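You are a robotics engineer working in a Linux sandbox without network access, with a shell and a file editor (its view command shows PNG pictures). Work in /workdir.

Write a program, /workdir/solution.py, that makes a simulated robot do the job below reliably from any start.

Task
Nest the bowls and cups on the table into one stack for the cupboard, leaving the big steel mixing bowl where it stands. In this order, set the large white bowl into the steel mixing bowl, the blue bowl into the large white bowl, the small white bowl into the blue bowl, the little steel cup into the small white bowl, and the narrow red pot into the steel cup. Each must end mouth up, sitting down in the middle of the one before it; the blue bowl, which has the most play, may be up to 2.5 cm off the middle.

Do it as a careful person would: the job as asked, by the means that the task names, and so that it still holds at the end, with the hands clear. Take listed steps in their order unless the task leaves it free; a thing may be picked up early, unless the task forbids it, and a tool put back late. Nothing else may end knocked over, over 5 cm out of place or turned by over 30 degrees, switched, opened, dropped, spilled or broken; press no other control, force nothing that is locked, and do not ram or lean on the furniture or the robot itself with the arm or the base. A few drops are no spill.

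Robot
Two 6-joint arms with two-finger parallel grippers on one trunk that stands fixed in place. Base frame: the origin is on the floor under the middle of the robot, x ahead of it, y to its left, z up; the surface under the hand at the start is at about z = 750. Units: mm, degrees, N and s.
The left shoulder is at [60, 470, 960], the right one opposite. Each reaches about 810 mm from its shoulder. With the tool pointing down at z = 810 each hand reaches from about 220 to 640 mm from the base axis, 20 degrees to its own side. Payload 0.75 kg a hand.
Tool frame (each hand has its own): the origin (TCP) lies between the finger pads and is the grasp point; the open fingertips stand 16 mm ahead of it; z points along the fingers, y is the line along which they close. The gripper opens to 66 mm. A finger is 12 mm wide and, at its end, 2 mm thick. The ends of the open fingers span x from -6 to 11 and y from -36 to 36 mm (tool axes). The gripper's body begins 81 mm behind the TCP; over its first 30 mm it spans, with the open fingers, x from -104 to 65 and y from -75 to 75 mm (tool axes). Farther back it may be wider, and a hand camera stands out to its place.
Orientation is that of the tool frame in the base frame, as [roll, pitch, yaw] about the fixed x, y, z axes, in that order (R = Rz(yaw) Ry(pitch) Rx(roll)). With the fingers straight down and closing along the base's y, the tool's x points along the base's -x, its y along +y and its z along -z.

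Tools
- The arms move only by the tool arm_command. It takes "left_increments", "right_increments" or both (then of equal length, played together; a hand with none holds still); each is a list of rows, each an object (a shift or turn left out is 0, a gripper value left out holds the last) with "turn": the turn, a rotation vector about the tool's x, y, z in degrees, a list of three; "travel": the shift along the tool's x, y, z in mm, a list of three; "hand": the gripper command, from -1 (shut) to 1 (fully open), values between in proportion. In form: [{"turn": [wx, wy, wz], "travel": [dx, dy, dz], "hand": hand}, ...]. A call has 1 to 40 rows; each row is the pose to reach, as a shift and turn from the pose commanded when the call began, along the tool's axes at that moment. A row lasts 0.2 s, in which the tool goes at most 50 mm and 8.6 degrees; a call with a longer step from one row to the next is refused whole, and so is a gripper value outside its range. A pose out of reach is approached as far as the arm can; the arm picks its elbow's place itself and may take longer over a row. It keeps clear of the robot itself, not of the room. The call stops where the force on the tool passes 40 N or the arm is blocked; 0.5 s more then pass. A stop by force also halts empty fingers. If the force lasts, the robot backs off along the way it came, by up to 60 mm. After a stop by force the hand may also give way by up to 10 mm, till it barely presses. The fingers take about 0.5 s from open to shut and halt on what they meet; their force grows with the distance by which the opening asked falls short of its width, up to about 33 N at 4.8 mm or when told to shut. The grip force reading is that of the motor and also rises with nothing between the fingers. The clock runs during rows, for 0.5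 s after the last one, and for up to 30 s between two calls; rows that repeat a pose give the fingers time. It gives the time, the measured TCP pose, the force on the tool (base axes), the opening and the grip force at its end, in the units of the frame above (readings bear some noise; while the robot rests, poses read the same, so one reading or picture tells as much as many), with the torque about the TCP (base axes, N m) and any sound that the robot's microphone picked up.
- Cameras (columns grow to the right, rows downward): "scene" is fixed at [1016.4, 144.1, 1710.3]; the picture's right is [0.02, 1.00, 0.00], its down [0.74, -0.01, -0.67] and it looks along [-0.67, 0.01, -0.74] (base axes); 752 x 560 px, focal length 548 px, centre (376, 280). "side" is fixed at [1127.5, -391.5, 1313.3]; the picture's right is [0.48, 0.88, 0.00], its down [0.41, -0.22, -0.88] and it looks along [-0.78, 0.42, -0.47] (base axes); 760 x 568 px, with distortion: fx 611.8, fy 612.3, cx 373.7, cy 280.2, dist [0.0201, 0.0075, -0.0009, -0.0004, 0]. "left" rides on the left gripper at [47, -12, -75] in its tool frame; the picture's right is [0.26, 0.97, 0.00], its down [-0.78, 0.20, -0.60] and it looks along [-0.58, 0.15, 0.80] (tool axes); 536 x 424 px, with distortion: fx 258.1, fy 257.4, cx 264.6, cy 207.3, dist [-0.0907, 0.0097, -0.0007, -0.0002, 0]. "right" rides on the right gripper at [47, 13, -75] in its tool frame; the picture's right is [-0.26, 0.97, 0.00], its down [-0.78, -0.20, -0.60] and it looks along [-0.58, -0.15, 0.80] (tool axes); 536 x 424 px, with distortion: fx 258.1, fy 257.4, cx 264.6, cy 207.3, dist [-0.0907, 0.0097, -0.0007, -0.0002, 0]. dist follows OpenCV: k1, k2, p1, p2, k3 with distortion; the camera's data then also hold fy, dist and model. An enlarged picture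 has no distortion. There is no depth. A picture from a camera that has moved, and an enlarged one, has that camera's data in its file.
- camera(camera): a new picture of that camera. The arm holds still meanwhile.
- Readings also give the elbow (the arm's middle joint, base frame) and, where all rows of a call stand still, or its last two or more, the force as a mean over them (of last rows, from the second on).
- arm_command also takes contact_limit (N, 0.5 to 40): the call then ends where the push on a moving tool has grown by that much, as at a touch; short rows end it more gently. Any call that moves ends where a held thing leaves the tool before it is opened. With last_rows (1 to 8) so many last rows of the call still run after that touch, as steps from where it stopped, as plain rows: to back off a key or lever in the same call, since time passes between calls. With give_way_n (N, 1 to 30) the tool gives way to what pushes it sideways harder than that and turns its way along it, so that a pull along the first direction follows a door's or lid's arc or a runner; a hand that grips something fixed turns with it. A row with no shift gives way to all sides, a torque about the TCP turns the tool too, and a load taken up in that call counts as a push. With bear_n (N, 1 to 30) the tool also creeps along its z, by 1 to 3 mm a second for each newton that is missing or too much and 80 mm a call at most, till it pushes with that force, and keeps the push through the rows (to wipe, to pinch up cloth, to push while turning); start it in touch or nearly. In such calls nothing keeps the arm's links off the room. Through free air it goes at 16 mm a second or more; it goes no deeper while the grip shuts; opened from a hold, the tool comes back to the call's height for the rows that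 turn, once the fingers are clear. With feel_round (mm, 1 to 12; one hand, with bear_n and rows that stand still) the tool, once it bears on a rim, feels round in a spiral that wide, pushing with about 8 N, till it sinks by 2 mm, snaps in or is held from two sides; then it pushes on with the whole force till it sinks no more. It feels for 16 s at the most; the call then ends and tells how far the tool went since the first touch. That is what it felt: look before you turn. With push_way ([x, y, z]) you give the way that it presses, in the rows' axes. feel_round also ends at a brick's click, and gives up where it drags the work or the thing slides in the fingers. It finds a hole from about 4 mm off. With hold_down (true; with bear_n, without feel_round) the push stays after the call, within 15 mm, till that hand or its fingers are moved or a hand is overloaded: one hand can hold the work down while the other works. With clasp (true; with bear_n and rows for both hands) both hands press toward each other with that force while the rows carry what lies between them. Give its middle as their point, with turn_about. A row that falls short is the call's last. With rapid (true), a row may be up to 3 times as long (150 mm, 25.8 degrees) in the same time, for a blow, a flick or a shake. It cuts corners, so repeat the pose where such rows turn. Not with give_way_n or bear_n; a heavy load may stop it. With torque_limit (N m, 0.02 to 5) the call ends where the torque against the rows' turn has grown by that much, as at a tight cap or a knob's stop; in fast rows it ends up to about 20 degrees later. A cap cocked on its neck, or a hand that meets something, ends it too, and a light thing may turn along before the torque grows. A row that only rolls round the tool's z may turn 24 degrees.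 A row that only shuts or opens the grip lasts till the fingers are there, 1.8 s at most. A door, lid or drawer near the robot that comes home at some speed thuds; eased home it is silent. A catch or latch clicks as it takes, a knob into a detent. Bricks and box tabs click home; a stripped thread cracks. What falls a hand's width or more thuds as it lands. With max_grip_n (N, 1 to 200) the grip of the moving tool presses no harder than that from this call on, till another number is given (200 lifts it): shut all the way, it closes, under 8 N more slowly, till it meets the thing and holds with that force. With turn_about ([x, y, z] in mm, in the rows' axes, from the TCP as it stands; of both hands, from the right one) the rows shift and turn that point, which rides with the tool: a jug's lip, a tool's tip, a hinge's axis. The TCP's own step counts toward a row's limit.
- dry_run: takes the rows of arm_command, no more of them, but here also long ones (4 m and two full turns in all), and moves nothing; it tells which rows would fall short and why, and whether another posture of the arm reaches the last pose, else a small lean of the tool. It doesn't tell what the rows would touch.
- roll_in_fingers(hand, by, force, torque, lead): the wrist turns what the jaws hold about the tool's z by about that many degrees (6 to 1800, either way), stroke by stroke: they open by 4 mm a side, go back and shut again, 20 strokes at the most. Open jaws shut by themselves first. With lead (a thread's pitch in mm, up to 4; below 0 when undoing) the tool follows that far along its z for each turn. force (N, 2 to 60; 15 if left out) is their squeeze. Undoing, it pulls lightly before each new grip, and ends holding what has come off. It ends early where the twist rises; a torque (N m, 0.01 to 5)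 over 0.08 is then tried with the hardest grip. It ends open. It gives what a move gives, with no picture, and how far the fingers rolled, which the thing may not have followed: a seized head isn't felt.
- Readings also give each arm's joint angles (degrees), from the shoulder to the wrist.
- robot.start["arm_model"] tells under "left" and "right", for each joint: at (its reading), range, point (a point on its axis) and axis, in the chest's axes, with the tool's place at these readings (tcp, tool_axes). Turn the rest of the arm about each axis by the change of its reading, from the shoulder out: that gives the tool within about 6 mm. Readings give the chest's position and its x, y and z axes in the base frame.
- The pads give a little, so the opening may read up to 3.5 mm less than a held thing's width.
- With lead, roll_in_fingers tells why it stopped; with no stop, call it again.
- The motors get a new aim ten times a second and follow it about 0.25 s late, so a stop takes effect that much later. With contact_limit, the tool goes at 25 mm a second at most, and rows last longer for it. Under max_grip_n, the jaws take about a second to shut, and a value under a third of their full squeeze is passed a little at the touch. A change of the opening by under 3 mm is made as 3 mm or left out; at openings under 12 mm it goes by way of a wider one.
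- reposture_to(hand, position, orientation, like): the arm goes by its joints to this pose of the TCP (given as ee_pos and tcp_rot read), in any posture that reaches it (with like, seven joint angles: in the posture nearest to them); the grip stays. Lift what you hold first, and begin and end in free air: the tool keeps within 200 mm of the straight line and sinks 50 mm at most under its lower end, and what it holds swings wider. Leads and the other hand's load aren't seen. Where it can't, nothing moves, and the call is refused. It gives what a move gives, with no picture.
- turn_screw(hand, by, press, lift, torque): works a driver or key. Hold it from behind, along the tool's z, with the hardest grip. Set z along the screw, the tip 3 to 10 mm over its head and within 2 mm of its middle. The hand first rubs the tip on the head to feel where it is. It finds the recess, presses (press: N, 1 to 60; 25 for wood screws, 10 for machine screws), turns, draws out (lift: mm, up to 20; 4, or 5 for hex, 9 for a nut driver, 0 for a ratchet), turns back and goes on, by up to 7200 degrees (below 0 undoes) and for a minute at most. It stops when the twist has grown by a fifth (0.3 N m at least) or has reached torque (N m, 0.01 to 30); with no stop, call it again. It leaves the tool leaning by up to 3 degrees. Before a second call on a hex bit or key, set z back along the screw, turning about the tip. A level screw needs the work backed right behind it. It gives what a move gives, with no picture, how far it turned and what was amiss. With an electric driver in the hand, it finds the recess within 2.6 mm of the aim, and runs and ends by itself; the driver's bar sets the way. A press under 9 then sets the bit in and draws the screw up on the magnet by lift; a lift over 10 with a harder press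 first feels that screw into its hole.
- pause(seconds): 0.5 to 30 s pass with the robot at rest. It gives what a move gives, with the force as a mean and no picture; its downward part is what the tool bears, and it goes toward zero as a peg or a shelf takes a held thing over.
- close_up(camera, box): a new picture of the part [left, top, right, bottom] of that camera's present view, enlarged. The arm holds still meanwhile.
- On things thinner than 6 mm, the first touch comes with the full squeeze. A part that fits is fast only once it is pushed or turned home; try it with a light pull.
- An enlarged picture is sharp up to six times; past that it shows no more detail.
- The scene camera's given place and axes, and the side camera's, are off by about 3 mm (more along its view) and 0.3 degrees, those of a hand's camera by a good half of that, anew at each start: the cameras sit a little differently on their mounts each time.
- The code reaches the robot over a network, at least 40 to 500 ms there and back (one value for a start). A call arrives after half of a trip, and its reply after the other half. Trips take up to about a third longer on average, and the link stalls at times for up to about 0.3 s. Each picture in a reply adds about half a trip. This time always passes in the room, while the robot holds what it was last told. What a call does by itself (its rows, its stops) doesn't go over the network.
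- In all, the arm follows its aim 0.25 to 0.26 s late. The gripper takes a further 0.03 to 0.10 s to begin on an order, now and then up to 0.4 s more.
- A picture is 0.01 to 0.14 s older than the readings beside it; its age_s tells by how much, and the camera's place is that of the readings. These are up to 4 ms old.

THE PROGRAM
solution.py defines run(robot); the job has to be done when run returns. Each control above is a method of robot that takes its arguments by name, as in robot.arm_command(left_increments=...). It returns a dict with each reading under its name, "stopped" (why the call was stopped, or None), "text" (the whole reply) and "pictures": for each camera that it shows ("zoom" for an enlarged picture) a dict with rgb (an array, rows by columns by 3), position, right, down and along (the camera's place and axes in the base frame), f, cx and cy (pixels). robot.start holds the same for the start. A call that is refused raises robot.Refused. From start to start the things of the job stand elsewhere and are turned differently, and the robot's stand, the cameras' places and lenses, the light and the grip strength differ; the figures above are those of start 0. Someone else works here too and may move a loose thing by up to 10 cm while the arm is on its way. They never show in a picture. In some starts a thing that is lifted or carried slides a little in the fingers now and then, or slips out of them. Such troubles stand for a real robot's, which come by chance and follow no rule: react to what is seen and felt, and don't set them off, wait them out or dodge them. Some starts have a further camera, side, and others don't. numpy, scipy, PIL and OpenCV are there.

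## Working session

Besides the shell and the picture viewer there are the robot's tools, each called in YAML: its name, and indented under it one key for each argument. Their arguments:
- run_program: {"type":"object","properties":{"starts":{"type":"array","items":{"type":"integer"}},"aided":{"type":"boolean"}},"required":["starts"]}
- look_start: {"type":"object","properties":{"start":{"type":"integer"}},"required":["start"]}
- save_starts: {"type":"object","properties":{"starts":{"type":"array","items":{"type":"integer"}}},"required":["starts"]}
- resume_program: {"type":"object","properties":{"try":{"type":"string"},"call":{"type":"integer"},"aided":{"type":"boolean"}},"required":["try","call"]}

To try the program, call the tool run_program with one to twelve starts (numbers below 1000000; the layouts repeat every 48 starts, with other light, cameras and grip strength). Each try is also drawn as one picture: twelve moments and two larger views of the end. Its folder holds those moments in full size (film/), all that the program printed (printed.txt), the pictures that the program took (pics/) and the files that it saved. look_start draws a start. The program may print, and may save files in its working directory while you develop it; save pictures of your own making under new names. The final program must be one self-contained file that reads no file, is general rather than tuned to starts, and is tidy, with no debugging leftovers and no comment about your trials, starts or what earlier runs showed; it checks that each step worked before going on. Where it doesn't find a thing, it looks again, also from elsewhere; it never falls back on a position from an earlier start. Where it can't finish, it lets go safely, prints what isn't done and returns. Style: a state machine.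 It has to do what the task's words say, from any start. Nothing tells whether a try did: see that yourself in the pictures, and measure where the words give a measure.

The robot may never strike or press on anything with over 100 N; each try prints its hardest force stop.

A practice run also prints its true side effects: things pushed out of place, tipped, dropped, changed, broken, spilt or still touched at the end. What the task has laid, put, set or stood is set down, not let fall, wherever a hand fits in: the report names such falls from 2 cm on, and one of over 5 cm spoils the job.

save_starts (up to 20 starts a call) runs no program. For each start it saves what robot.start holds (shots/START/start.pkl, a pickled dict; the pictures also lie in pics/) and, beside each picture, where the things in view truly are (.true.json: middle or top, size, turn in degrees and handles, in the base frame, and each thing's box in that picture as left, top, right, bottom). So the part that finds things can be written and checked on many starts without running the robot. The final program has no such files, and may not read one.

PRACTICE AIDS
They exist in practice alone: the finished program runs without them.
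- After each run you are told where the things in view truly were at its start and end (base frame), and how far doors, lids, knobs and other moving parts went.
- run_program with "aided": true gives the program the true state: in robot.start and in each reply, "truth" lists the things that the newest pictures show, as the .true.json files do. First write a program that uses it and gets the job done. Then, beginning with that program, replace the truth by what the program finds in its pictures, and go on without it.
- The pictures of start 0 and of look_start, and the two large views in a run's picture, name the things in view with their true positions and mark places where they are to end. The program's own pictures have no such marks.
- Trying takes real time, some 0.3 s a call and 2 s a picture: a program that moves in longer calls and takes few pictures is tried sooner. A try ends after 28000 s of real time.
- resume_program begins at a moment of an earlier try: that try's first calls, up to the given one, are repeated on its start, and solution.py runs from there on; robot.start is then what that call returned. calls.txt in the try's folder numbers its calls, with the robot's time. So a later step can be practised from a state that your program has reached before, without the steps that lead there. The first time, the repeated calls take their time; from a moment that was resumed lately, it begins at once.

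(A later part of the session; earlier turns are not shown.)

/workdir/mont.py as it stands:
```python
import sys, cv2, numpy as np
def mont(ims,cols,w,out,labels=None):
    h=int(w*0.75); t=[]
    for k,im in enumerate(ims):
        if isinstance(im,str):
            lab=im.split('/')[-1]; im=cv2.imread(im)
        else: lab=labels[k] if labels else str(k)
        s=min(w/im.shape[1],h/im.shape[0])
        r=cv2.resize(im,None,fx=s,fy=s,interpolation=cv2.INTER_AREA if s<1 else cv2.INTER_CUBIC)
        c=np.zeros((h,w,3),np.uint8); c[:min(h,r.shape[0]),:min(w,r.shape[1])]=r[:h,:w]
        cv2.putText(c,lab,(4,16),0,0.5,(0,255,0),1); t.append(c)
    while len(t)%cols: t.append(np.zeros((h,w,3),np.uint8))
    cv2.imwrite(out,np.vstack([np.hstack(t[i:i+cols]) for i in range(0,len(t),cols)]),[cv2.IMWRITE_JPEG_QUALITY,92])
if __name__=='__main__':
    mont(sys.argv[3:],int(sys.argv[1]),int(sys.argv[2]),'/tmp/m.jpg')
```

View /tmp/m.jpg

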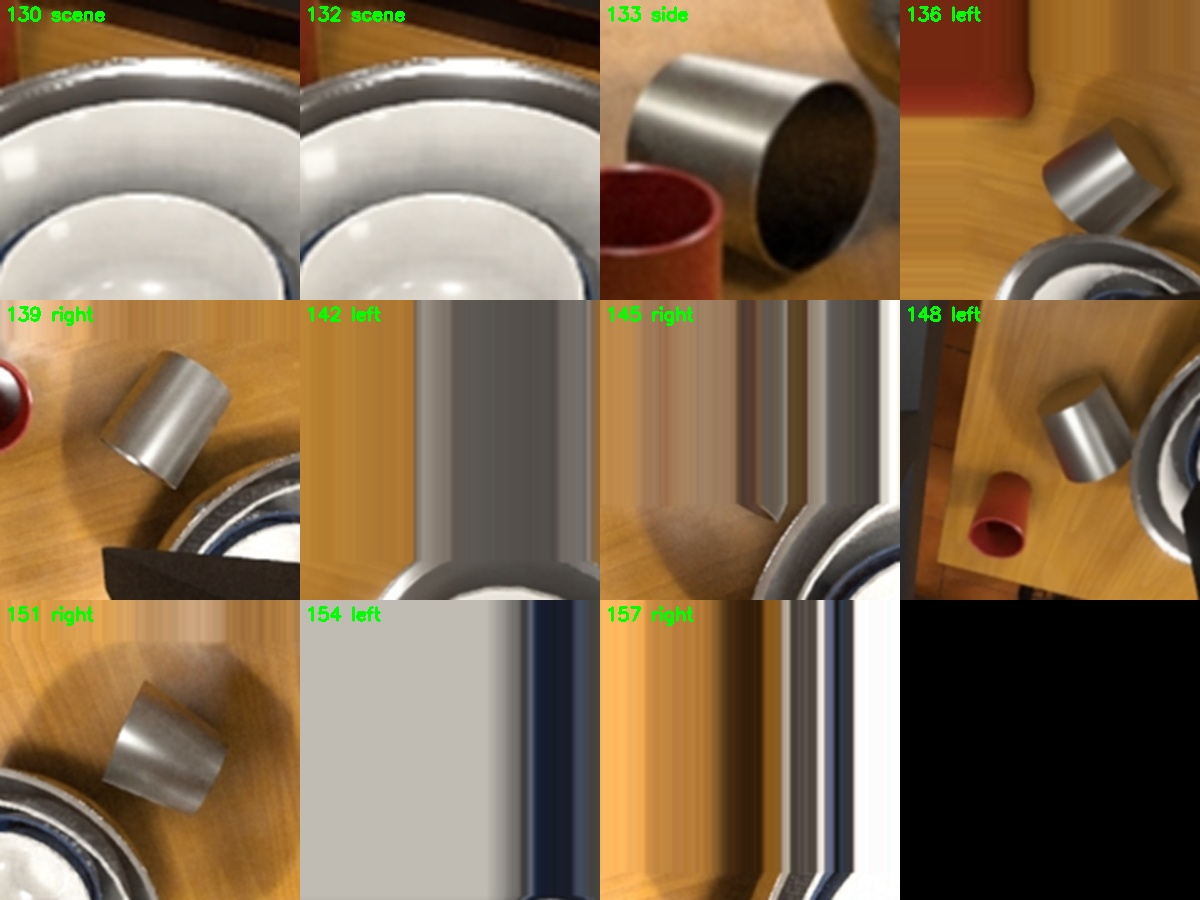

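```bash
cd /workdir && grep -B12 -A3 "does not hang" runs/017_start8/dbg.txt | cut -c1-170; ls runs/017_start8/*afar*; python3 mont.py 2 640 runs/017_start28/v021_afar.jpg runs/017_start28/v027_afar.jpg runs/017_start28/v020_lift.jpg $(ls runs/017_start8/*afar* | sed -n 4p)
```

```text
 49 go r [469. -13. 981.] [51. 44. 41. -10. 77. -128.] miss [-1.8 2.4 -0.9 0. 0. 0.2] F 7
 setting 30 15.0 0
== lower blue bowl call 49 t=94.8
 51 look r corr [-3.4 1.7 1. -0.4 0.4 -0.1] 0:0.2/0.71 1:0.3/1.00 2:0.5/0.98 0.3s
 held [-1.3 -66.8 11.3] [17.4 -17.5] gap 5.3 mid [468.4 49.9 945.5] ax [-3.8 9.8] err [-2.6 -0.1 1.5] T.tilt 11 [-2. 9.]
 52 go r [477. -11. 893.] [50. 52. 42. -11. 73. -129.] miss [1.1 -0.9 -0.3 -0.1 0.1 0.3] F 11
 53 look r corr [-0.2 -0.3 0.3 -0.7 -0.2 -0. ] 0:0.1/1.00 1:0.2/1.00 2:0.5/0.98 0.2s
 held [-1.4 -66.8 11.9] [17.2 -17.5] gap 5.3 mid [477.2 46.8 851.4] ax [-1.3 14.4] err [-1.8 -1.2 1.4] T.tilt 14 [-2. 14.]
 54 go r [476. -9. 856.] [50. 55. 43. -10. 70. -128.] miss [-1.3 0.1 -0.4 0.2 0.2 -0.2] F 10
 55 look r corr [0. 0. 0. 0. 0. 0.] 1:0.1/1.00 2:0.5/1.00 0.2s
 held [-1.4 -67. 12.3] [17.3 -17.4] gap 5.3 mid [476. 50. 813.3] ax [0.2 14.4] err [-2. 0. 0.3] T.tilt 14 [0. 12.]
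 56 afar 0.2/0.57 mid [476. 50. 813.3] ax [0.2 14.4] err [-2. 0. 0.3] T.tilt 14 [0. 12.]
!! lower: the blue bowl does not hang as it should
== recover blue bowl call 56 t=103.1
== lift blue bowl call 57 t=105.8
 58 go r [470. -16. 974.] [50. 43. 45. -9. 74. -129.] miss [-0.1 -1.2 -0.5 0.1 0.2 0.2] F 19
runs/017_start8/v021_afar.jpg
runs/017_start8/v027_afar.jpg
runs/017_start8/v030_afar.jpg
runs/017_start8/v056_afar.jpg
runs/017_start8/v067_afar.jpg
runs/017_start8/v070_afar.jpg
```

View /tmp/m.jpg

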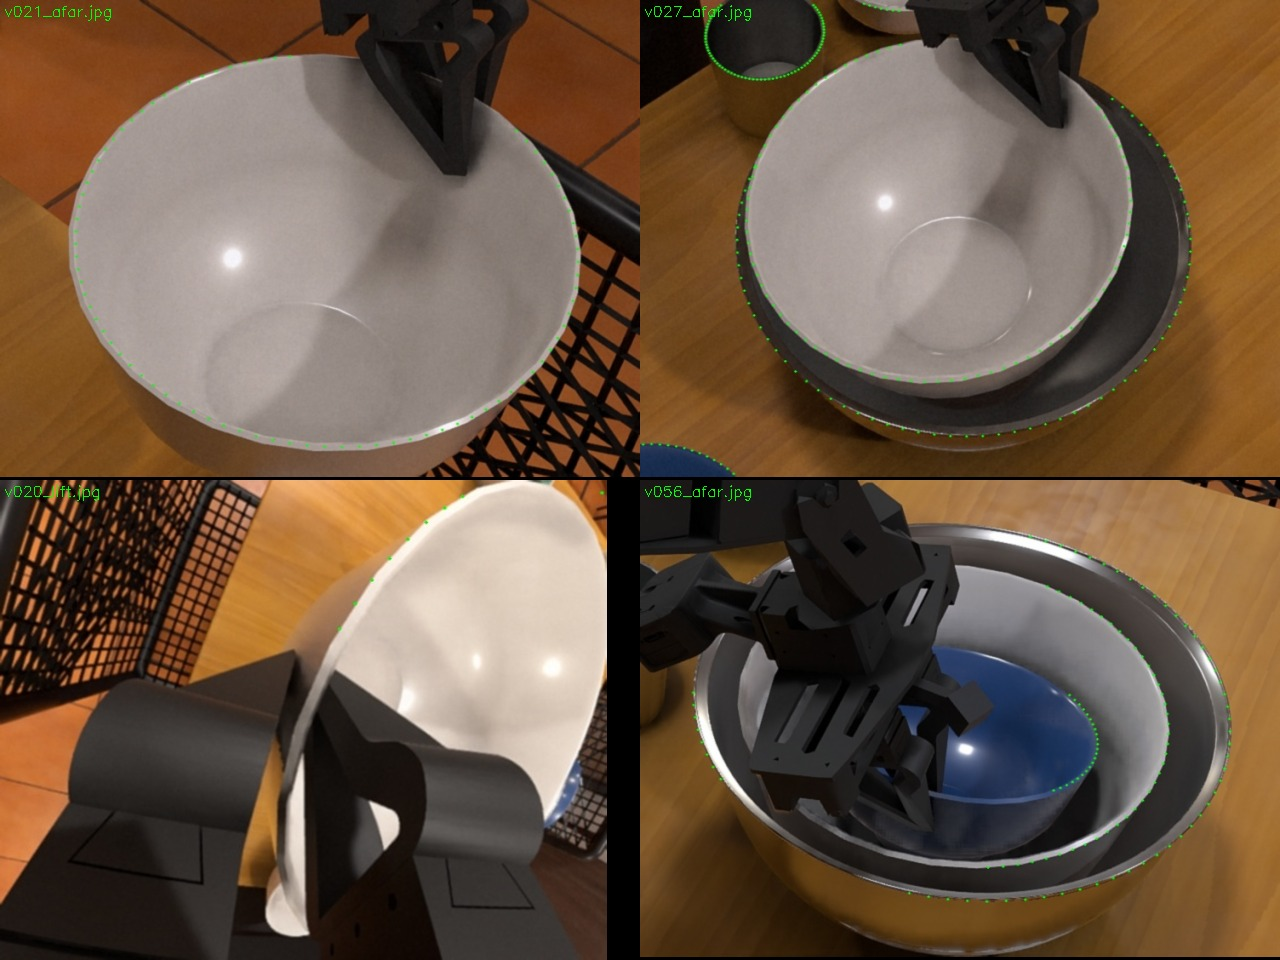

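```bash
cd /workdir && ls && wc -l src/*.py && cat src/a_head.py
```

```text
__pycache__
build.sh
debug.py
dev.py
ed.py
exp1.py
exp2.py
exp3.py
exp4.py
exp5.py
exp6.py
exp7.py
kin0.py
lib0.py
mont.py
pics
prof.py
runs
shots
solution.py
src
src_v1
src_v2
start0
t_cal.py
t_depth.py
t_force.py
t_held.py
t_lag.py
t_plan.py
t_post.py
t_reach.py
t_rows.py
t_scene.py
t_settle.py
t_tau.py
t_truth.py
util.py
  166 src/a_head.py
  289 src/b_vision.py
  286 src/c_arm.py
  161 src/d_plan.py
  412 src/e_job.py
 1314 total
"""Nest five bowls and cups, in order, in the steel mixing bowl.

Every vessel is known by its rim, a circle of known size. Rims are fitted to the
edges in the pictures; the same fits tell how far a hand truly is from where its
motors say, and how a vessel sits in the fingers. A vessel is pinched by its wall,
carried over the stack, lowered under the eye of the hand's camera and let go when
it sits. A state machine (class Job) checks each step before it takes the next.
"""
from dataclasses import dataclass, replace

import cv2
import numpy as np
from scipy.spatial.transform import Rotation

TABLE_Z = 750.0
UP = np.array([0.0, 0.0, 1.0])
HANDS = ("left", "right")


# ---------------------------------------------------------------- the vessels

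@dataclass(frozen=True)
class Vessel:
    """Shape (mm) of a vessel, and how it is held and nested."""
    name: str
    colour: str
    outline: tuple    # (height, outer radius), from the foot to the rim
    lip: float        # width of the rim's top
    seat: float       # height of its foot over the foot of the vessel it sits in
    play: float       # how far off that vessel's middle it may end
    aim: float        # how exactly it is brought over that middle
    lean: float       # slope of the wall under the rim, degrees
    bite: float       # how far the fingertips reach down the wall
    weight: float     # N
    rock: float       # degrees by which it may be tipped as it is set down

    @property
    def height(self):
        return self.outline[-1][0]

    @property
    def radius(self):
        return self.outline[-1][1]

    @property
    def narrow(self):
        return self.radius < 50


MIXING_BOWL = Vessel("steel mixing bowl", "steel", ((0, 52), (25, 85), (65, 111), (119, 123), (124.7, 129.6)),
                     lip=6.7, seat=0, play=0, aim=0, lean=0, bite=0, weight=0, rock=0)
LARGE_BOWL = Vessel("large white bowl", "white", ((0, 42), (10, 46), (35, 74), (65, 91), (116, 104.4)),
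                    lip=4.6, seat=4, play=12, aim=2, lean=12, bite=35, weight=6.0, rock=9)
BLUE_BOWL = Vessel("blue bowl", "blue", ((0, 30), (8, 33), (22, 51), (42, 64), (71, 71.5)),
                   lip=4.3, seat=11, play=18, aim=2, lean=13, bite=25, weight=2.7, rock=18)
SMALL_BOWL = Vessel("small white bowl", "white", ((0, 26), (8, 29), (22, 45), (42, 56), (69, 63.7)),
                    lip=4.4, seat=11, play=9, aim=1.5, lean=12, bite=22, weight=2.2, rock=7.5)
STEEL_CUP = Vessel("steel cup", "steel", ((0, 35), (75, 39.5)),
                   lip=1.9, seat=19, play=9, aim=0.9, lean=3, bite=24, weight=1.2, rock=0)
RED_POT = Vessel("red pot", "red", ((0, 30), (85, 31.8)),
                 lip=3.0, seat=4, play=8, aim=1.5, lean=1.5, bite=17, weight=1.5, rock=0)
STACK = (MIXING_BOWL, LARGE_BOWL, BLUE_BOWL, SMALL_BOWL, STEEL_CUP, RED_POT)


# ------------------------------------------------------------------- geometry

def unit(v):
    return v / np.maximum(np.linalg.norm(v, axis=-1, keepdims=True), 1e-9)


def turn(axis, degrees):
    """Rotation matrix about the x (0), y (1) or z (2) axis."""
    c, s = np.cos(np.radians(degrees)), np.sin(np.radians(degrees))
    return np.roll([[1, 0, 0], [0, c, -s], [0, s, c]], (axis, axis), (0, 1))


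def pose(rotation, position):
    matrix = np.eye(4)
    matrix[:3, :3], matrix[:3, 3] = rotation, position
    return matrix


def shifted(frame, offset):
    return pose(frame[:3, :3], frame[:3, 3] + offset)


def apply(frame, points):
    return np.asarray(points, float) @ frame[:3, :3].T + frame[:3, 3]


def twist(motion, pivot):
    """The rigid motion [shift in mm, turn in degrees] about a pivot."""
    rotation = Rotation.from_rotvec(motion[3:], degrees=True).as_matrix()
    return pose(rotation, pivot + motion[:3] - rotation @ pivot)


def motion_between(start, end):
    """The [shift, turn] that takes one pose to another."""
    rotation = Rotation.from_matrix(end[:3, :3] @ start[:3, :3].T)
    return np.r_[end[:3, 3] - start[:3, 3], rotation.as_rotvec(degrees=True)]


def distance_between(start, end):
    """How far apart two poses are; a degree counts as a millimetre, height and heading count half."""
    return float(np.linalg.norm(motion_between(start, end) * [1, 1, 0.5, 1, 1, 0.5]))


def angle_between(a, b):
    return float(np.degrees(np.arccos(np.clip(a @ b, -1, 1))))


@dataclass(frozen=True, eq=False)
class Rim:
    """Where a vessel is: the middle of its rim and the way its mouth faces."""
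    vessel: Vessel
    centre: np.ndarray
    axis: np.ndarray

    @property
    def tilt(self):
        return angle_between(self.axis, UP)

    @property
    def foot(self):
        return self.centre - self.vessel.height * self.axis

    def moved(self, frame):
        return Rim(self.vessel, apply(frame, self.centre), frame[:3, :3] @ self.axis)

    def spokes(self, count):
        """Unit vectors from the middle to evenly spaced points of the rim."""
        first = unit(np.cross(self.axis, np.eye(3)[np.argmin(np.abs(self.axis))]))
        angles = np.arange(count)[:, None] * 2 * np.pi / count
        return np.cos(angles) * first + np.sin(angles) * np.cross(self.axis, first)

    def cylindrical(self, points):
        """Height over the foot and distance from the axis."""
        offset = points - self.foot
        height = offset @ self.axis
        return height, np.sqrt(np.maximum((offset ** 2).sum(-1) - height ** 2, 0))

    def distance(self, points, origin):
        """The least distance of the points from this vessel's wall; negative where they have crossed it from the origin."""
        levels, radii = np.transpose(self.vessel.outline)
        wall, half = np.linspace(0, levels[-1], 24), self.vessel.lip / 2
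        height, distance = self.cylindrical(points)
        gaps = np.hypot(height[:, None] - wall, distance[:, None] + half - np.interp(wall, levels, radii)).min(1)
        inside = distance + half < np.interp(height, levels, radii)
        crossed = (height < levels[-1]) & (inside != (self.cylindrical(origin)[1] < radii[-1]))
        return float(np.where(crossed, -gaps, gaps).min() - half)

    def hides(self, eye, points):
        """Which of the points lie behind this vessel's wall, seen from the eye."""
        levels, radii = np.transpose(self.vessel.outline)
        height, distance = self.cylindrical(points)
        rise = self.cylindrical(eye)[0] - height
        beside = (height > 0) & (height < levels[-1])
        inside = beside & (distance < np.interp(height, levels, radii))
        outside = (beside & ~inside) | (height <= 0)
        for level, radius in self.vessel.outline:
            share = (level - height) / np.where(np.abs(rise) < 1e-6, 1e-6, rise)
            crosses = (share > 0) & (share < 1)
            within = self.cylindrical(points + share[..., None] * (eye - points))[1] < radius
            inside, outside = inside | (crosses & within), outside | (crosses & ~within)
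        return inside & outside
```

```bash
cd /workdir && cat src/b_vision.py
```

```text
# --------------------------------------------------------------------- vision

# Sections of a finger, and of what bears it, in the tool frame: z, least x, most x, thickness.
FINGER = ((16, -5, 7, 2), (-10, -12, 13, 15), (-30, -19, 19, 22), (-42, -22, 24, 32), (-58, -28, 27, 30))
CARRIAGE = (-72, -28, 24, 45)
CUP_FLOOR = (71.0, 32.0)    # depth under the rim, and radius


def ramp(value, low, high):
    return np.clip((value - low) / (high - low), 0, 1)


def camera_pose(picture):
    axes = np.column_stack([picture["right"], picture["down"], picture["along"]])
    return pose(Rotation.from_matrix(axes).as_matrix(), picture["position"])


class View:
    """A picture with its camera, and the colour and edge maps made from it."""

    def __init__(self, picture):
        self.frame = camera_pose(picture)
        self.focal = np.array([picture["f"], picture.get("fy", picture["f"])])
        self.middle = np.array([picture["cx"], picture["cy"]]) - 0.5
        self.dist = picture.get("dist", np.zeros(5))
        self.rgb = cv2.GaussianBlur(np.asarray(picture["rgb"], np.float32), (0, 0), 0.7)
        self.size = np.array(self.rgb.shape[1::-1])
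        self.clear = np.pad(np.ones(self.size[::-1] - 6, np.uint8), 3)
        red, green, blue = cv2.split(self.rgb)
        least, most = self.rgb.min(2), self.rgb.max(2)
        grey = ramp((most - least) / (most + 10), 0.42, 0.25)
        # How well a pixel matches a colour, and a shade in which a rim of that colour stands out.
        self.match = {
            "steel": grey,
            "white": grey * ramp(least, 70, 120),
            "blue": ramp((blue - red) / (most + 10), 0.02, 0.2),
            "red": ramp((red - green) / (most + 10), 0.25, 0.45)
            * ramp((green - blue) / (most - least + 5), 0.32, 0.2),
        }
        self.shade = {"steel": least, "white": least, "blue": blue - 0.8 * red,
                      "red": red - 1.6 * green + 0.6 * blue, "light": self.rgb.mean(2)}
        self._slopes = {}

    @property
    def eye(self):
        return self.frame[:3, 3]

    def project(self, points):
        local = (points - self.eye) @ self.frame[:3, :3]
        depth = np.maximum(local[..., 2], 0.5 * np.hypot(local[..., 0], local[..., 1]) + 1e-6)
        x, y = local[..., 0] / depth, local[..., 1] / depth
        k1, k2, p1, p2, k3 = self.dist
        r2 = x * x + y * y
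        gain = 1 + r2 * (k1 + r2 * (k2 + r2 * k3)) + 2 * (p1 * y + p2 * x)
        return np.stack([x * gain + p2 * r2, y * gain + p1 * r2], -1) * self.focal + self.middle

    def along_sight(self, rim, rise):
        """The rim that lies this much higher and shows at the same place."""
        sight = rim.centre - self.eye
        return replace(rim, centre=rim.centre + sight * rise / sight[2])

    def mask_fingers(self, tool, gap):
        for side in (1, -1):
            sections = [self.project(apply(tool, [(x, side * (gap / 2 + y), z)
                                                  for x in (least, most) for y in (0, thickness)]))
                        for z, least, most, thickness in (*FINGER, CARRIAGE)]
            for pair in zip(sections, sections[1:]):
                hull = cv2.convexHull(np.vstack(pair).astype(np.int32))
                cv2.fillConvexPoly(self.clear, hull, 0)
                cv2.polylines(self.clear, [hull], True, 0, 16)

    def mask_limb(self, points, width):
        thickness = width * self.focal[0] / np.linalg.norm(points - self.eye, axis=1).min()
        cv2.polylines(self.clear, [self.project(points).astype(np.int32)], False, 0, int(thickness))

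    def at(self, image, pixels):
        index = np.clip(np.rint(pixels).astype(int), 0, self.size - 1)
        return image[index[..., 1], index[..., 0]]

    def sees(self, points, obstacles):
        seen = self.at(self.clear, self.project(points)) > 0
        for rim in obstacles:
            seen &= ~rim.hides(self.eye, points)
        return seen

    def slope(self, shade, spread=0):
        """Gradient of a shade; with a spread, levelled to about unit size and smeared."""
        if (shade, spread) not in self._slopes:
            slope = np.dstack([cv2.Sobel(self.shade[shade], -1, *way, scale=1 / 8) for way in ((1, 0), (0, 1))])
            if spread:
                slope /= np.linalg.norm(slope, axis=2, keepdims=True) + 6
                slope = cv2.GaussianBlur(slope, (0, 0), spread) * np.float32(np.hypot(1, 0.7 * spread))
            self._slopes[shade, spread] = slope
        return self._slopes[shade, spread]


@dataclass
class Contour:
    """Visible points of one edge of a rim, with normals that point off the rim's top."""
    shade: str
    colour: str
    worth: float
    points: np.ndarray
    pixels: np.ndarray
    normals: np.ndarray
    share: float


def contours(view, rim, obstacles, count=96):
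    """The outer and the inner edge of a rim and, in the steel cup, the edge of its bright floor."""
    vessel, spokes = rim.vessel, rim.spokes(count)
    others = [other for other in obstacles if other.vessel is not vessel]
    circles = [(0, vessel.radius, 1, vessel.colour, 1.0),
               (0, vessel.radius - vessel.lip, -1, "light", 1.0 if vessel.narrow else 0.3)]
    if vessel is STEEL_CUP:
        circles.append((*CUP_FLOOR, 1, "light", 0.9))
    edges = []
    for depth, radius, way, shade, worth in circles:
        points = rim.centre - depth * rim.axis + radius * spokes
        pixels = view.project(points)
        along = view.project(points + np.cross(rim.axis, spokes)) - pixels
        normals = unit(along[:, ::-1] * [1, -1])
        across = ((view.project(points + spokes) - pixels) * normals).sum(1, keepdims=True)
        normals *= way * np.sign(across)
        if depth:
            sight = view.eye - points
            at_mouth = points + sight * depth / (sight @ rim.axis)[:, None]
            seen = view.sees(points, others) & (rim.cylindrical(at_mouth)[1] < vessel.radius - 5)
        else:
            seen = view.sees(points, others) & view.sees(points + 1.5 * way * spokes, others)
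            # Blur pushes the two edges of a rim apart where it is thinner than three pixels.
            pixels = pixels + normals * 0.25 * np.maximum(3 - vessel.lip * np.abs(across), 0)
        edges.append(Contour(shade, vessel.colour, worth, points[seen], pixels[seen], normals[seen], seen.mean()))
    return edges


def edge_candidates(view, edge, reach, keep=4):
    """Offsets along the normals, and weights, of the likeliest edges near a contour."""
    steps = np.arange(-reach - 1, reach + 2)
    probes = (edge.pixels[:, None] + steps[:, None] * edge.normals[:, None]).astype(np.float32)
    slope = cv2.remap(view.slope(edge.shade), probes, None, cv2.INTER_LINEAR)
    fall = -(slope * edge.normals[:, None]).sum(2)
    square = ramp(fall / (np.linalg.norm(slope, axis=2) + 1e-3), 0.8, 0.96)
    colour = np.maximum(*(view.at(view.match[edge.colour], probes - back * edge.normals[:, None]) for back in (1, 3)))
    strength = np.maximum(fall - 1, 0)
    weight = strength / (strength + 5) * square * (0.25 + 0.75 * colour) * view.at(view.clear, probes)
    before, here, after = fall[:, :-2], fall[:, 1:-1], fall[:, 2:]
    weight = weight[:, 1:-1] * ((here >= before) & (here > after))
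    offset = steps[1:-1] + np.clip(0.5 * (after - before) / np.maximum(2 * here - before - after, 1e-3), -1, 1)
    best = np.argsort(-weight, axis=1)[:, :keep]
    return np.take_along_axis(offset, best, 1), np.take_along_axis(weight, best, 1)


def pixel_flow(view, points, pivot):
    """How the points' pixels move with a small [shift, turn] about the pivot."""
    nudges = [np.broadcast_to(axis, points.shape) for axis in np.eye(3)]
    nudges += [np.radians(np.cross(axis, points - pivot)) for axis in np.eye(3)]
    return np.moveaxis(view.project(points + 0.1 * np.array(nudges)) - view.project(points), 0, -1) * 10


def support(view, rim, obstacles):
    """The share of a rim that is in view, and how well the picture's edges bear it out."""
    edges = [edge for edge in contours(view, rim, obstacles) if edge.worth == 1 and len(edge.points) > 3]
    scores = [0.0]
    for edge in edges:
        offset, weight = edge_candidates(view, edge, 4)
        slack = 1.2 + 0.4 * view.focal[0] / np.linalg.norm(edge.points - view.eye, axis=1, keepdims=True)
        scores.append(float(np.mean((ramp(weight, 0.05, 0.35) * (np.abs(offset) < slack)).max(1))))
    return (edges[0].share if edges else 0.0), max(scores)


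def best_guesses(view, edges, flows, spread, keep=40):
    """Of many random motions (in standard deviations), those that lay the contours on edges."""
    random = np.random.default_rng(0)
    guesses = random.normal(size=(2500, flows[0].shape[2])) * random.uniform(0.2, 1.4, (2500, 1))
    score = -0.25 * (guesses ** 2).sum(1)
    for edge, flow in zip(edges, flows):
        if edge.worth == 1:
            pixels = edge.pixels[::2] + np.moveaxis(flow[::2] @ guesses.T, 2, 0)
            fall = -(view.at(view.slope(edge.shade, spread), pixels) * edge.normals[::2]).sum(2)
            score += (np.clip(fall, 0, 0.8) * view.at(view.clear, pixels)).sum(1)
    return np.vstack([np.zeros(guesses.shape[1]), guesses[np.argsort(-score)[:keep]]])


def fit_rims(view, rims, obstacles, pivot, doubt):
    """The [shift, turn] about the pivot that lays the rims on the picture's edges, and its covariance.

    The columns of doubt are the motions by which they may be off, one standard deviation each.
    """
    estimate, stiffness = np.zeros(doubt.shape[1]), np.eye(doubt.shape[1])
    for stage, widths in enumerate(((5, 4, 3, 2.5, 2, 1.5, 1.5), (2.5, 2, 1.5, 1.2), (1.2, 1.0, 1.0))):
        motion = twist(doubt @ estimate, pivot)
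        placed = [rim.moved(motion) for rim in rims]
        edges = [edge for rim in placed for edge in contours(view, rim, placed + obstacles) if len(edge.points) > 3]
        if not edges:
            break
        flows = [pixel_flow(view, edge.points, apply(motion, pivot)) @ doubt for edge in edges]
        jacobian = np.vstack([np.einsum("ni,nip->np", edge.normals, flow) for edge, flow in zip(edges, flows)])
        trials, reach = estimate[None], 6
        if stage == 0:
            reach = int(np.clip(3 * np.median(np.linalg.norm(jacobian, axis=1)), 6, 45))
            trials = best_guesses(view, edges, flows, 4 if reach > 15 else 2)
        found = [edge_candidates(view, edge, reach, keep=6) for edge in edges]
        offset = np.vstack([pair[0] for pair in found])
        weight = np.vstack([pair[1] for pair in found])
        worth = np.concatenate([np.full(len(edge.points), edge.worth) for edge in edges])
        for width in np.minimum(widths, reach / 3):
            miss = offset - ((trials - estimate) @ jacobian.T)[..., None]
            pull = weight * np.exp(-0.5 * (miss / width) ** 2)
            total = pull.sum(2)
            trust = 0.5 * worth * total / (total + 0.25) / width ** 2
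            weighted = trust[:, None] * jacobian.T
            push = weighted @ ((pull * miss).sum(2) / (total + 1e-9))[..., None] - trials[..., None]
            normal = weighted @ jacobian + np.eye(len(estimate))
            trials = trials + np.linalg.solve(normal, push)[..., 0]
        best = np.argmax(np.log1p(pull.max(2) / 0.25) @ worth - (trials ** 2).sum(1))
        estimate, stiffness = trials[best], normal[best]
    return doubt @ estimate, doubt @ np.linalg.solve(stiffness, doubt.T)


def refit(view, rim, obstacles, doubt, pivot=None):
    """One rim, fitted by itself; doubt is a matrix as for fit_rims, or its diagonal."""
    doubt = np.diag(doubt) if np.ndim(doubt) == 1 else doubt
    others = [other for other in obstacles if other.vessel is not rim.vessel]
    pivot = rim.centre if pivot is None else pivot
    return rim.moved(twist(fit_rims(view, [rim], others, pivot, doubt)[0], pivot))


def refit_from_afar(view, rim, obstacles, pivot, spread, tilt):
    """One rim (None if the picture doesn't bear it out), and by how much its size makes it seem higher.

    A far camera tells little of depth, so the pivot keeps its height.
    """
    others = [other for other in obstacles if other.vessel is not rim.vessel]
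    for scale in (1, 3):
        motion = fit_rims(view, [rim], others, pivot, np.diag(np.r_[spread, spread, 5, scale * np.r_[tilt, tilt, 0]]))[0]
        found = rim.moved(twist(motion, pivot))
        share, borne = support(view, found, others)
        if share > 0.25 and borne > 0.6:
            return view.along_sight(found, -motion[2]), motion[2]
    return None, 0.0


def filling(view, rim, centres, obstacles):
    """For the rim put at each of the centres, how much of its mouth shows its colour."""
    disc = np.vstack([share * rim.vessel.radius * rim.spokes(count) for share, count in ((0.4, 5), (0.8, 11))])
    points = centres[..., None, :] + disc
    seen = view.sees(points, obstacles)
    match = view.at(view.match[rim.vessel.colour], view.project(points))
    return (match * seen).sum(-1) / np.maximum(seen.sum(-1), 5)


def search(view, rim, obstacles, span):
    """Look for an upright vessel within span (x, y) of a rim. Gives the best place and its merit."""
    vessel = rim.vessel
    others = [other for other in obstacles if other.vessel is not vessel]
    step = max(3.0, vessel.radius / 14)
    xs, ys = np.meshgrid(*(np.arange(-reach, reach + 1, step) for reach in span))
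    centres = rim.centre + np.column_stack([xs.ravel(), ys.ravel(), np.zeros(xs.size)])
    for other in others:
        if abs(other.foot[2] - rim.foot[2]) < 3:
            room = 0.75 * (other.vessel.radius + vessel.radius)
            centres = centres[np.linalg.norm((centres - other.centre)[:, :2], axis=1) > room]
    centres = centres[filling(view, rim, centres, []) > 0.35]
    spokes = rim.spokes(24)
    points = centres[:, None] + vessel.radius * spokes
    seen = view.sees(points, others)
    pixels = view.project(points)
    normals = unit(view.project(points + spokes) - pixels)
    spread = int(np.clip(0.6 * step * view.focal[0] / np.linalg.norm(rim.centre - view.eye), 1, 4))
    fall = -(view.at(view.slope(vessel.colour, spread), pixels) * normals).sum(2)
    if vessel is STEEL_CUP:
        inner = view.project(points - vessel.lip * spokes) - normals
        fall = np.maximum(fall, (view.at(view.slope("light", spread), inner) * normals).sum(2))
    score = (np.clip(fall, 0, 0.6) * seen).sum(1) / (seen.sum(1) + 6)
    best, merit = None, 0.0
    for _ in range(5):
        if not np.any(score > 0.1):
            break
        centre = centres[np.argmax(score)]
        score[np.linalg.norm(centres - centre, axis=1) < 0.4 * vessel.radius] = 0
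        found = refit(view, replace(rim, centre=centre), others, [step, step, 1, 0, 0, 0])
        share, borne = support(view, found, others)
        value = borne * ramp(share, 0.1, 0.5) * ramp(filling(view, found, found.centre, others), 0.2, 0.7)
        if value > merit:
            best, merit = found, float(value)
    return best, merit
```

```bash
cd /workdir && cat src/c_arm.py
```

```text
# ------------------------------------------------------------------- the arms

SHOULDER = np.array([60.0, -470.0, 960.0])    # of the right arm; the left one is its mirror image
UPPER_ARM = np.array([60.0, 0.0, 300.0])
FOREARM, WRIST_TO_TCP = 300.0, 199.8
EASY_REACH, FULL_REACH = 565.0, 597.0         # shoulder to wrist
STRETCHED = 68.0                              # elbow angle
JOINT_RANGE = np.array([[-60, -60, 22, -120, 8, -171], [120, 68, 172, 120, 122, 171]])
COMPLIANCE = np.array([0, 0.25, 0.13, 1.0, 0.55, 2.0])    # degrees for each N m of load
IDLE_LAG = np.array([0, 1.5, 0.4, 0, 0, 0])               # reading less command of joints that don't pull
PARKED = np.array([-20.0, -25.0, 110.0, 0.0, 90.0, -90.0])
OVERLOOKS = np.array([[48, 0, 80, 0, 102, 48], [45, 20, 65, 0, 88, 45], [60, 15, 65, 0, 95, -30], [25, 10, 70, 0, 100, 25]], float)


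class Trouble(Exception):
    """A step did not go as it should."""


def forward(joints):
    """Tool pose of the right arm."""
    upper = turn(2, joints[0]) @ turn(1, joints[1])
    fore = upper @ turn(1, joints[2] - 90)
    tool = fore @ turn(0, joints[3]) @ turn(1, joints[4]) @ turn(0, joints[5]) @ turn(1, 90)
    return pose(tool, SHOULDER + upper @ UPPER_ARM + FOREARM * fore[:, 0] + WRIST_TO_TCP * tool[:, 2])


def wrist_of(tool):
    return tool[:3, 3] - WRIST_TO_TCP * tool[:3, 2] - SHOULDER


def inverse(tool):
    """Joint angles of the right arm, elbow up."""
    wrist = wrist_of(tool)
    upper, span = np.linalg.norm(UPPER_ARM), np.linalg.norm(wrist)
    cosines = [(upper ** 2 + span ** 2 - FOREARM ** 2) / (2 * upper * span),
               (upper ** 2 + FOREARM ** 2 - span ** 2) / (2 * upper * FOREARM), wrist[2] / span]
    at_shoulder, at_elbow, from_above = np.degrees(np.arccos(np.clip(cosines, -1, 1)))
    waist, crook = np.degrees(np.arctan2([wrist[1], UPPER_ARM[0]], [wrist[0], UPPER_ARM[2]]))
    shoulder, elbow = from_above - at_shoulder - crook, 180 - at_elbow + crook
    rest = (turn(2, waist) @ turn(1, shoulder + elbow - 90)).T @ tool[:3, :3] @ turn(1, -90)
    hand = np.arctan2([rest[1, 0], np.hypot(*rest[0, 1:]), rest[0, 1]], [-rest[2, 0], rest[0, 0], rest[0, 2]])
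    return np.r_[waist, shoulder, elbow, np.degrees(hand)]


def joint_room(joints):
    """Degrees to the nearest end of a joint's working range."""
    return float(np.minimum(joints - JOINT_RANGE[0], JOINT_RANGE[1] - joints).min())


def leg(start, end, pace, straight=True):
    """Joints, row by row, on an eased way on which the hand swings about the waist and a level load stays level."""
    motion = motion_between(forward(start), forward(end))
    rows = int(max(np.linalg.norm(motion[:3]) / pace, np.linalg.norm(motion[3:]) / min(pace / 4, 6))) + 1
    shares = np.minimum(np.arange(rows + 2) / (rows + 0.15), 1)
    first, last = (forward(np.r_[0, joints[1:]]) for joints in (start, end))
    whole_turn = motion_between(first, last)[3:]
    path = []
    for share in shares - 0.08 * np.sin(2 * np.pi * shares):
        between = start + share * (end - start)
        rotation = Rotation.from_rotvec(share * whole_turn, degrees=True).as_matrix() @ first[:3, :3]
        if straight:
            wrist = (1 - share) * wrist_of(first) + share * wrist_of(last)
        else:
            wrist = wrist_of(forward(np.r_[0, between[1:]]))
        path.append(np.r_[between[0], inverse(pose(rotation, SHOULDER + wrist + WRIST_TO_TCP * rotation[:, 2]))[1:]])


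def route(start, end, pace):
    """The legs of a move, at about pace mm a row.

    Where the shoulder and the elbow of a stretched arm turn against each other, their friction
    reads as a force that stops the call. There the joint that lifts the hand goes first.
    """
    path = leg(start, end, pace, straight=max(start[2], end[2]) > 54)
    opposed = np.diff(path[:, 1:3], axis=0).prod(1) < -1e-3
    rows = np.flatnonzero(opposed & (np.minimum(path[:-1, 2], path[1:, 2]) < STRETCHED))
    if len(rows) == 0:
        return [path]
    before, after = path[rows[0]], path[rows[-1] + 1]
    lifted = np.r_[after[0], np.minimum(before, after)[1:3], after[3:]]
    corner = inverse(shifted(forward(after), wrist_of(forward(lifted)) - wrist_of(forward(after)))).clip(*JOINT_RANGE)
    legs = ((start, before, True), (before, corner, False), (corner, after, False), (after, end, True))
    return [leg(a, b, pace, straight) for a, b, straight in legs if np.abs(a - b).max() > 0.01]


class Arm:
    """One arm: where its hand truly is, and moves that allow for its soft, sticking joints."""

    def __init__(self, robot, hand):
        self.robot, self.hand = robot, hand
        self.side = 1 if hand == "left" else -1
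        self.read(robot.start)
        self.commanded = self.joints - IDLE_LAG
        self.in_step = False    # whether the commanded joints are known for certain
        self.camera_mount = np.linalg.inv(self.as_read(self.joints)) @ camera_pose(robot.start["pictures"][hand])
        # What the readings miss: joint offsets, a shift along the tool's axes, and a drifting [shift, turn].
        self.errors = np.zeros(15)
        self.covariance = np.diag(np.r_[0.4, 0.4, 0.8, 1.5, 1.5, 2.5, [3.5] * 3, 6, 6, 2, [1.0] * 3] ** 2)
        self.looked_from = self.tool
        self.extra_lag = {1: np.zeros(6), -1: np.zeros(6)}
        self.held = None    # Rim, in the tool frame

    def mirrored(self, frame):
        mirror = np.diag([1, -self.side, 1, 1])
        return mirror @ frame @ mirror

    def as_read(self, joints):
        return self.mirrored(forward(joints))

    def true_pose(self, joints, errors):
        tool = self.as_read(joints + errors[:6])
        tool = shifted(tool, tool[:3, :3] @ errors[6:9])
        return twist(errors[9:], tool[:3, 3]) @ tool

    @property
    def tool(self):
        return self.true_pose(self.joints, self.errors)

    @property
    def load(self):
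        return self.held.moved(self.tool)

    @property
    def pinching(self):
        return 0.6 < self.gap < 11

    @property
    def limb(self):
        """Shoulder, elbow, wrist and the gripper's body."""
        tool = forward(self.joints)
        elbow = turn(2, self.joints[0]) @ turn(1, self.joints[1]) @ UPPER_ARM
        return np.array([SHOULDER, SHOULDER + elbow, SHOULDER + wrist_of(tool), apply(tool, (0, 0, -70))]) * [1, -self.side, 1]

    def plain(self, tool):
        """A true tool pose as the right arm's links would have to make it."""
        tool = twist(-self.errors[9:], tool[:3, 3]) @ tool
        return self.mirrored(shifted(tool, -tool[:3, :3] @ self.errors[6:9]))

    def joints_for(self, tool):
        return inverse(self.plain(tool)) - self.errors[:6]

    def span(self, tool):
        """From the shoulder to the wrist."""
        return wrist_of(self.plain(tool)) * [1, -self.side, 1]

    def leant(self, tool, pivot, reach):
        """The pose, leant about the pivot as far as it takes to bring the wrist within this reach."""
        for _ in range(3 if np.linalg.norm(self.span(tool)) > reach else 0):
            span = self.span(tool)
            lean = (np.linalg.norm(span) - reach) / (SHOULDER[2] + span[2] - pivot[2])
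            tool = twist(np.r_[0, 0, 0, np.degrees(lean) * unit(np.cross(span, UP))], pivot) @ tool
        return tool

    def raised(self, tool, offset):
        """The pose, shifted, and leant about the foot of its load so that the arm need not stretch further."""
        reach = np.clip(np.linalg.norm(self.span(tool)), EASY_REACH, FULL_REACH) + offset[2] / 70
        tool = shifted(tool, offset)
        return self.leant(tool, self.held.moved(tool).foot if self.held else tool[:3, 3], reach)

    def pose_doubt(self):
        """Covariance of the tool's [shift, turn], and how that depends on the errors."""
        tool = self.tool
        gone = np.linalg.norm(motion_between(self.looked_from, tool) * [1, 1, 1, 3, 3, 3])
        self.looked_from = tool
        self.unsettle(np.array([2.5, 2.5, 1.5, 0.4, 0.4, 0.3]) * np.clip(np.sqrt(gone / 200), 0.35, 1))
        sensitivity = np.column_stack([motion_between(tool, self.true_pose(self.joints, self.errors + 0.1 * nudge))
                                       for nudge in np.eye(15)]) * 10
        return sensitivity @ self.covariance @ sensitivity.T, sensitivity

    def unsettle(self, spread):
        self.covariance[9:, 9:] += np.diag(np.square(spread))

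    def learn(self, motion, after, before, sensitivity):
        """Take in a picture's word that the tool lies off by this motion."""
        gain = self.covariance @ sensitivity.T @ np.linalg.inv(before)
        self.errors += gain @ motion
        self.covariance -= 0.97 * gain @ (before - after) @ gain.T

    def read(self, reply):
        rotation = Rotation.from_euler("xyz", reply[self.hand + "_tcp_rot"], degrees=True).as_matrix()
        self.joints = inverse(self.mirrored(pose(rotation, reply[self.hand + "_ee_pos"])))
        self.gap = reply[self.hand + "_finger_gap"]

    def view(self):
        """A new picture from this hand's camera."""
        view = View(self.robot.camera(camera=self.hand)["pictures"][self.hand])
        self.joints = inverse(self.mirrored(view.frame @ np.linalg.inv(self.camera_mount)))
        view.frame = self.tool @ self.camera_mount
        view.mask_fingers(self.tool, self.gap)
        return view

    def usual_lag(self, joints, way):
        """Reading less command for joints that last turned this way (1 or -1)."""
        tool = self.as_read(joints)
        lag, reach = -0.19 * way * np.ones(6), np.hypot(*wrist_of(forward(joints))[:2])
        lag[1:3] = (reach / 700 - 0.38, 0) if way > 0 else (reach / 190 + 0.1, 0.8)
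        if self.held:
            rise = [apply(self.as_read(joints + nudge) - tool, self.held.centre)[2] for nudge in np.eye(6)]
            torque = -self.held.vessel.weight * np.degrees(rise) / 1000
            lag += COMPLIANCE * (torque - 0.35 * way * np.abs(torque))
        return lag

    def play(self, commands, gap=None):
        """Send joint commands as rows, with rows put between those that lie too far apart."""
        steps = [self.commanded]
        for joints in commands:
            motion = motion_between(self.as_read(steps[-1]), self.as_read(joints))
            parts = int(max(np.linalg.norm(motion[:3]) / 45, np.linalg.norm(motion[3:]) / 7.8)) + 1
            steps.extend(np.linspace(steps[-1], joints, parts + 1)[1:])
        for first in range(1, len(steps), 40):
            origin, rows = np.linalg.inv(self.as_read(self.commanded)), []
            for joints in steps[first:first + 40]:
                motion = motion_between(np.eye(4), origin @ self.as_read(joints))
                rows.append({"travel": motion[:3].tolist(), "turn": motion[3:].tolist()})
            if gap is not None:
                rows[0]["hand"] = gap / 33 - 1
            reply = self.robot.arm_command(**{self.hand + "_increments": rows})
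            self.read(reply)
            self.commanded = joints
            if reply["stopped"] or "out of reach" in reply["text"]:
                self.commanded, self.in_step = self.joints - IDLE_LAG, False
                raise Trouble(reply["stopped"] or f"out of the {self.hand} arm's reach")
            if self.held and not self.pinching:
                raise Trouble(f"the wall of the {self.held.vessel.name} is not between the fingers")

    def go(self, goal, pace, gap=None):
        """One move to these joints, each led by its lag."""
        legs = route(self.joints, goal, pace)
        if joint_room(np.vstack(legs)) < min(joint_room(self.joints), 0) - 3.5:
            raise Trouble(f"the {self.hand} arm cannot go there")
        commands, lag, last_ways = [], self.joints - self.commanded, np.zeros(6)
        for path in legs:
            ways, turned_at, rows = np.zeros(6), path[0], []
            for joints in path[1:]:
                turning = np.abs(joints - turned_at) > [0.05, 0.08, 0.12, 0.15, 0.15, 0.3]
                ways = np.where(turning, np.sign(joints - turned_at), ways)
                turned_at = np.where(turning, joints, turned_at)
                ahead, back = (self.usual_lag(joints, way) + self.extra_lag[way] for way in (1, -1))
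                # Of shoulder and elbow, the one that rests pulls a little the way that the other turns.
                lag[1:3] = ((ahead + back) / 2 + 0.3 * ways[1:3].sum() * (ahead - back))[1:3]
                lag = np.select([ways > 0, ways < 0], [ahead, back], lag)
                rows.append(joints - lag)
            # The first row takes up the slack of joints that reverse, so that all set off together.
            commands += [rows[0] - (path[1] - path[0])] + rows
            last_ways = np.where(ways == 0, last_ways, ways)
        if goal[2] < STRETCHED:
            # The last row eases the shoulder's pull against its friction; it stays where it is.
            lag[1] = (ahead + back)[1] / 2
            commands.append(goal - lag)
        self.play(commands, gap)
        for way in (1, -1):
            gain = np.select([last_ways == way, last_ways == -way], [0.4, 0.25])
            self.extra_lag[way] = np.clip(self.extra_lag[way] + gain * (self.joints - goal), -0.8, 0.8)

    def move(self, tool, pace=30, within=None, gap=None):
        """Bring the hand to a true pose; with within (mm), trim till it is that near."""
        goal = self.joints_for(tool)
        self.go(goal, pace, gap)
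        for _ in range(4):
            if within is None or distance_between(self.tool, tool) < within:
                break
            self.go(goal, pace)

    def set_gap(self, gap):
        self.play([self.commanded] * 2, gap)

    def take_load(self, held):
        """Note that a vessel (or None) now hangs in the fingers."""
        weight = sum(rim.vessel.weight for rim in (held, self.held) if rim)
        self.unsettle(weight * np.array([0.3, 0.3, 0.7, 0.2, 0.2, 0.05]))
        self.held = held
        self.extra_lag = {1: np.zeros(6), -1: np.zeros(6)}

    def get_in_step(self):
        """In free air: make the commanded pose known again, by one move to a pose given outright."""
        if not self.in_step:
            goal = self.joints - self.usual_lag(self.joints, -1)
            tool = self.as_read(goal)
            angles = Rotation.from_matrix(tool[:3, :3]).as_euler("xyz", degrees=True)
            self.read(self.robot.reposture_to(hand=self.hand, position=tool[:3, 3].tolist(), orientation=angles.tolist(),
                                              like=np.insert(goal, 2, 0).tolist()))
            self.commanded, self.in_step = goal, True
            self.extra_lag = {1: np.zeros(6), -1: np.zeros(6)}
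```

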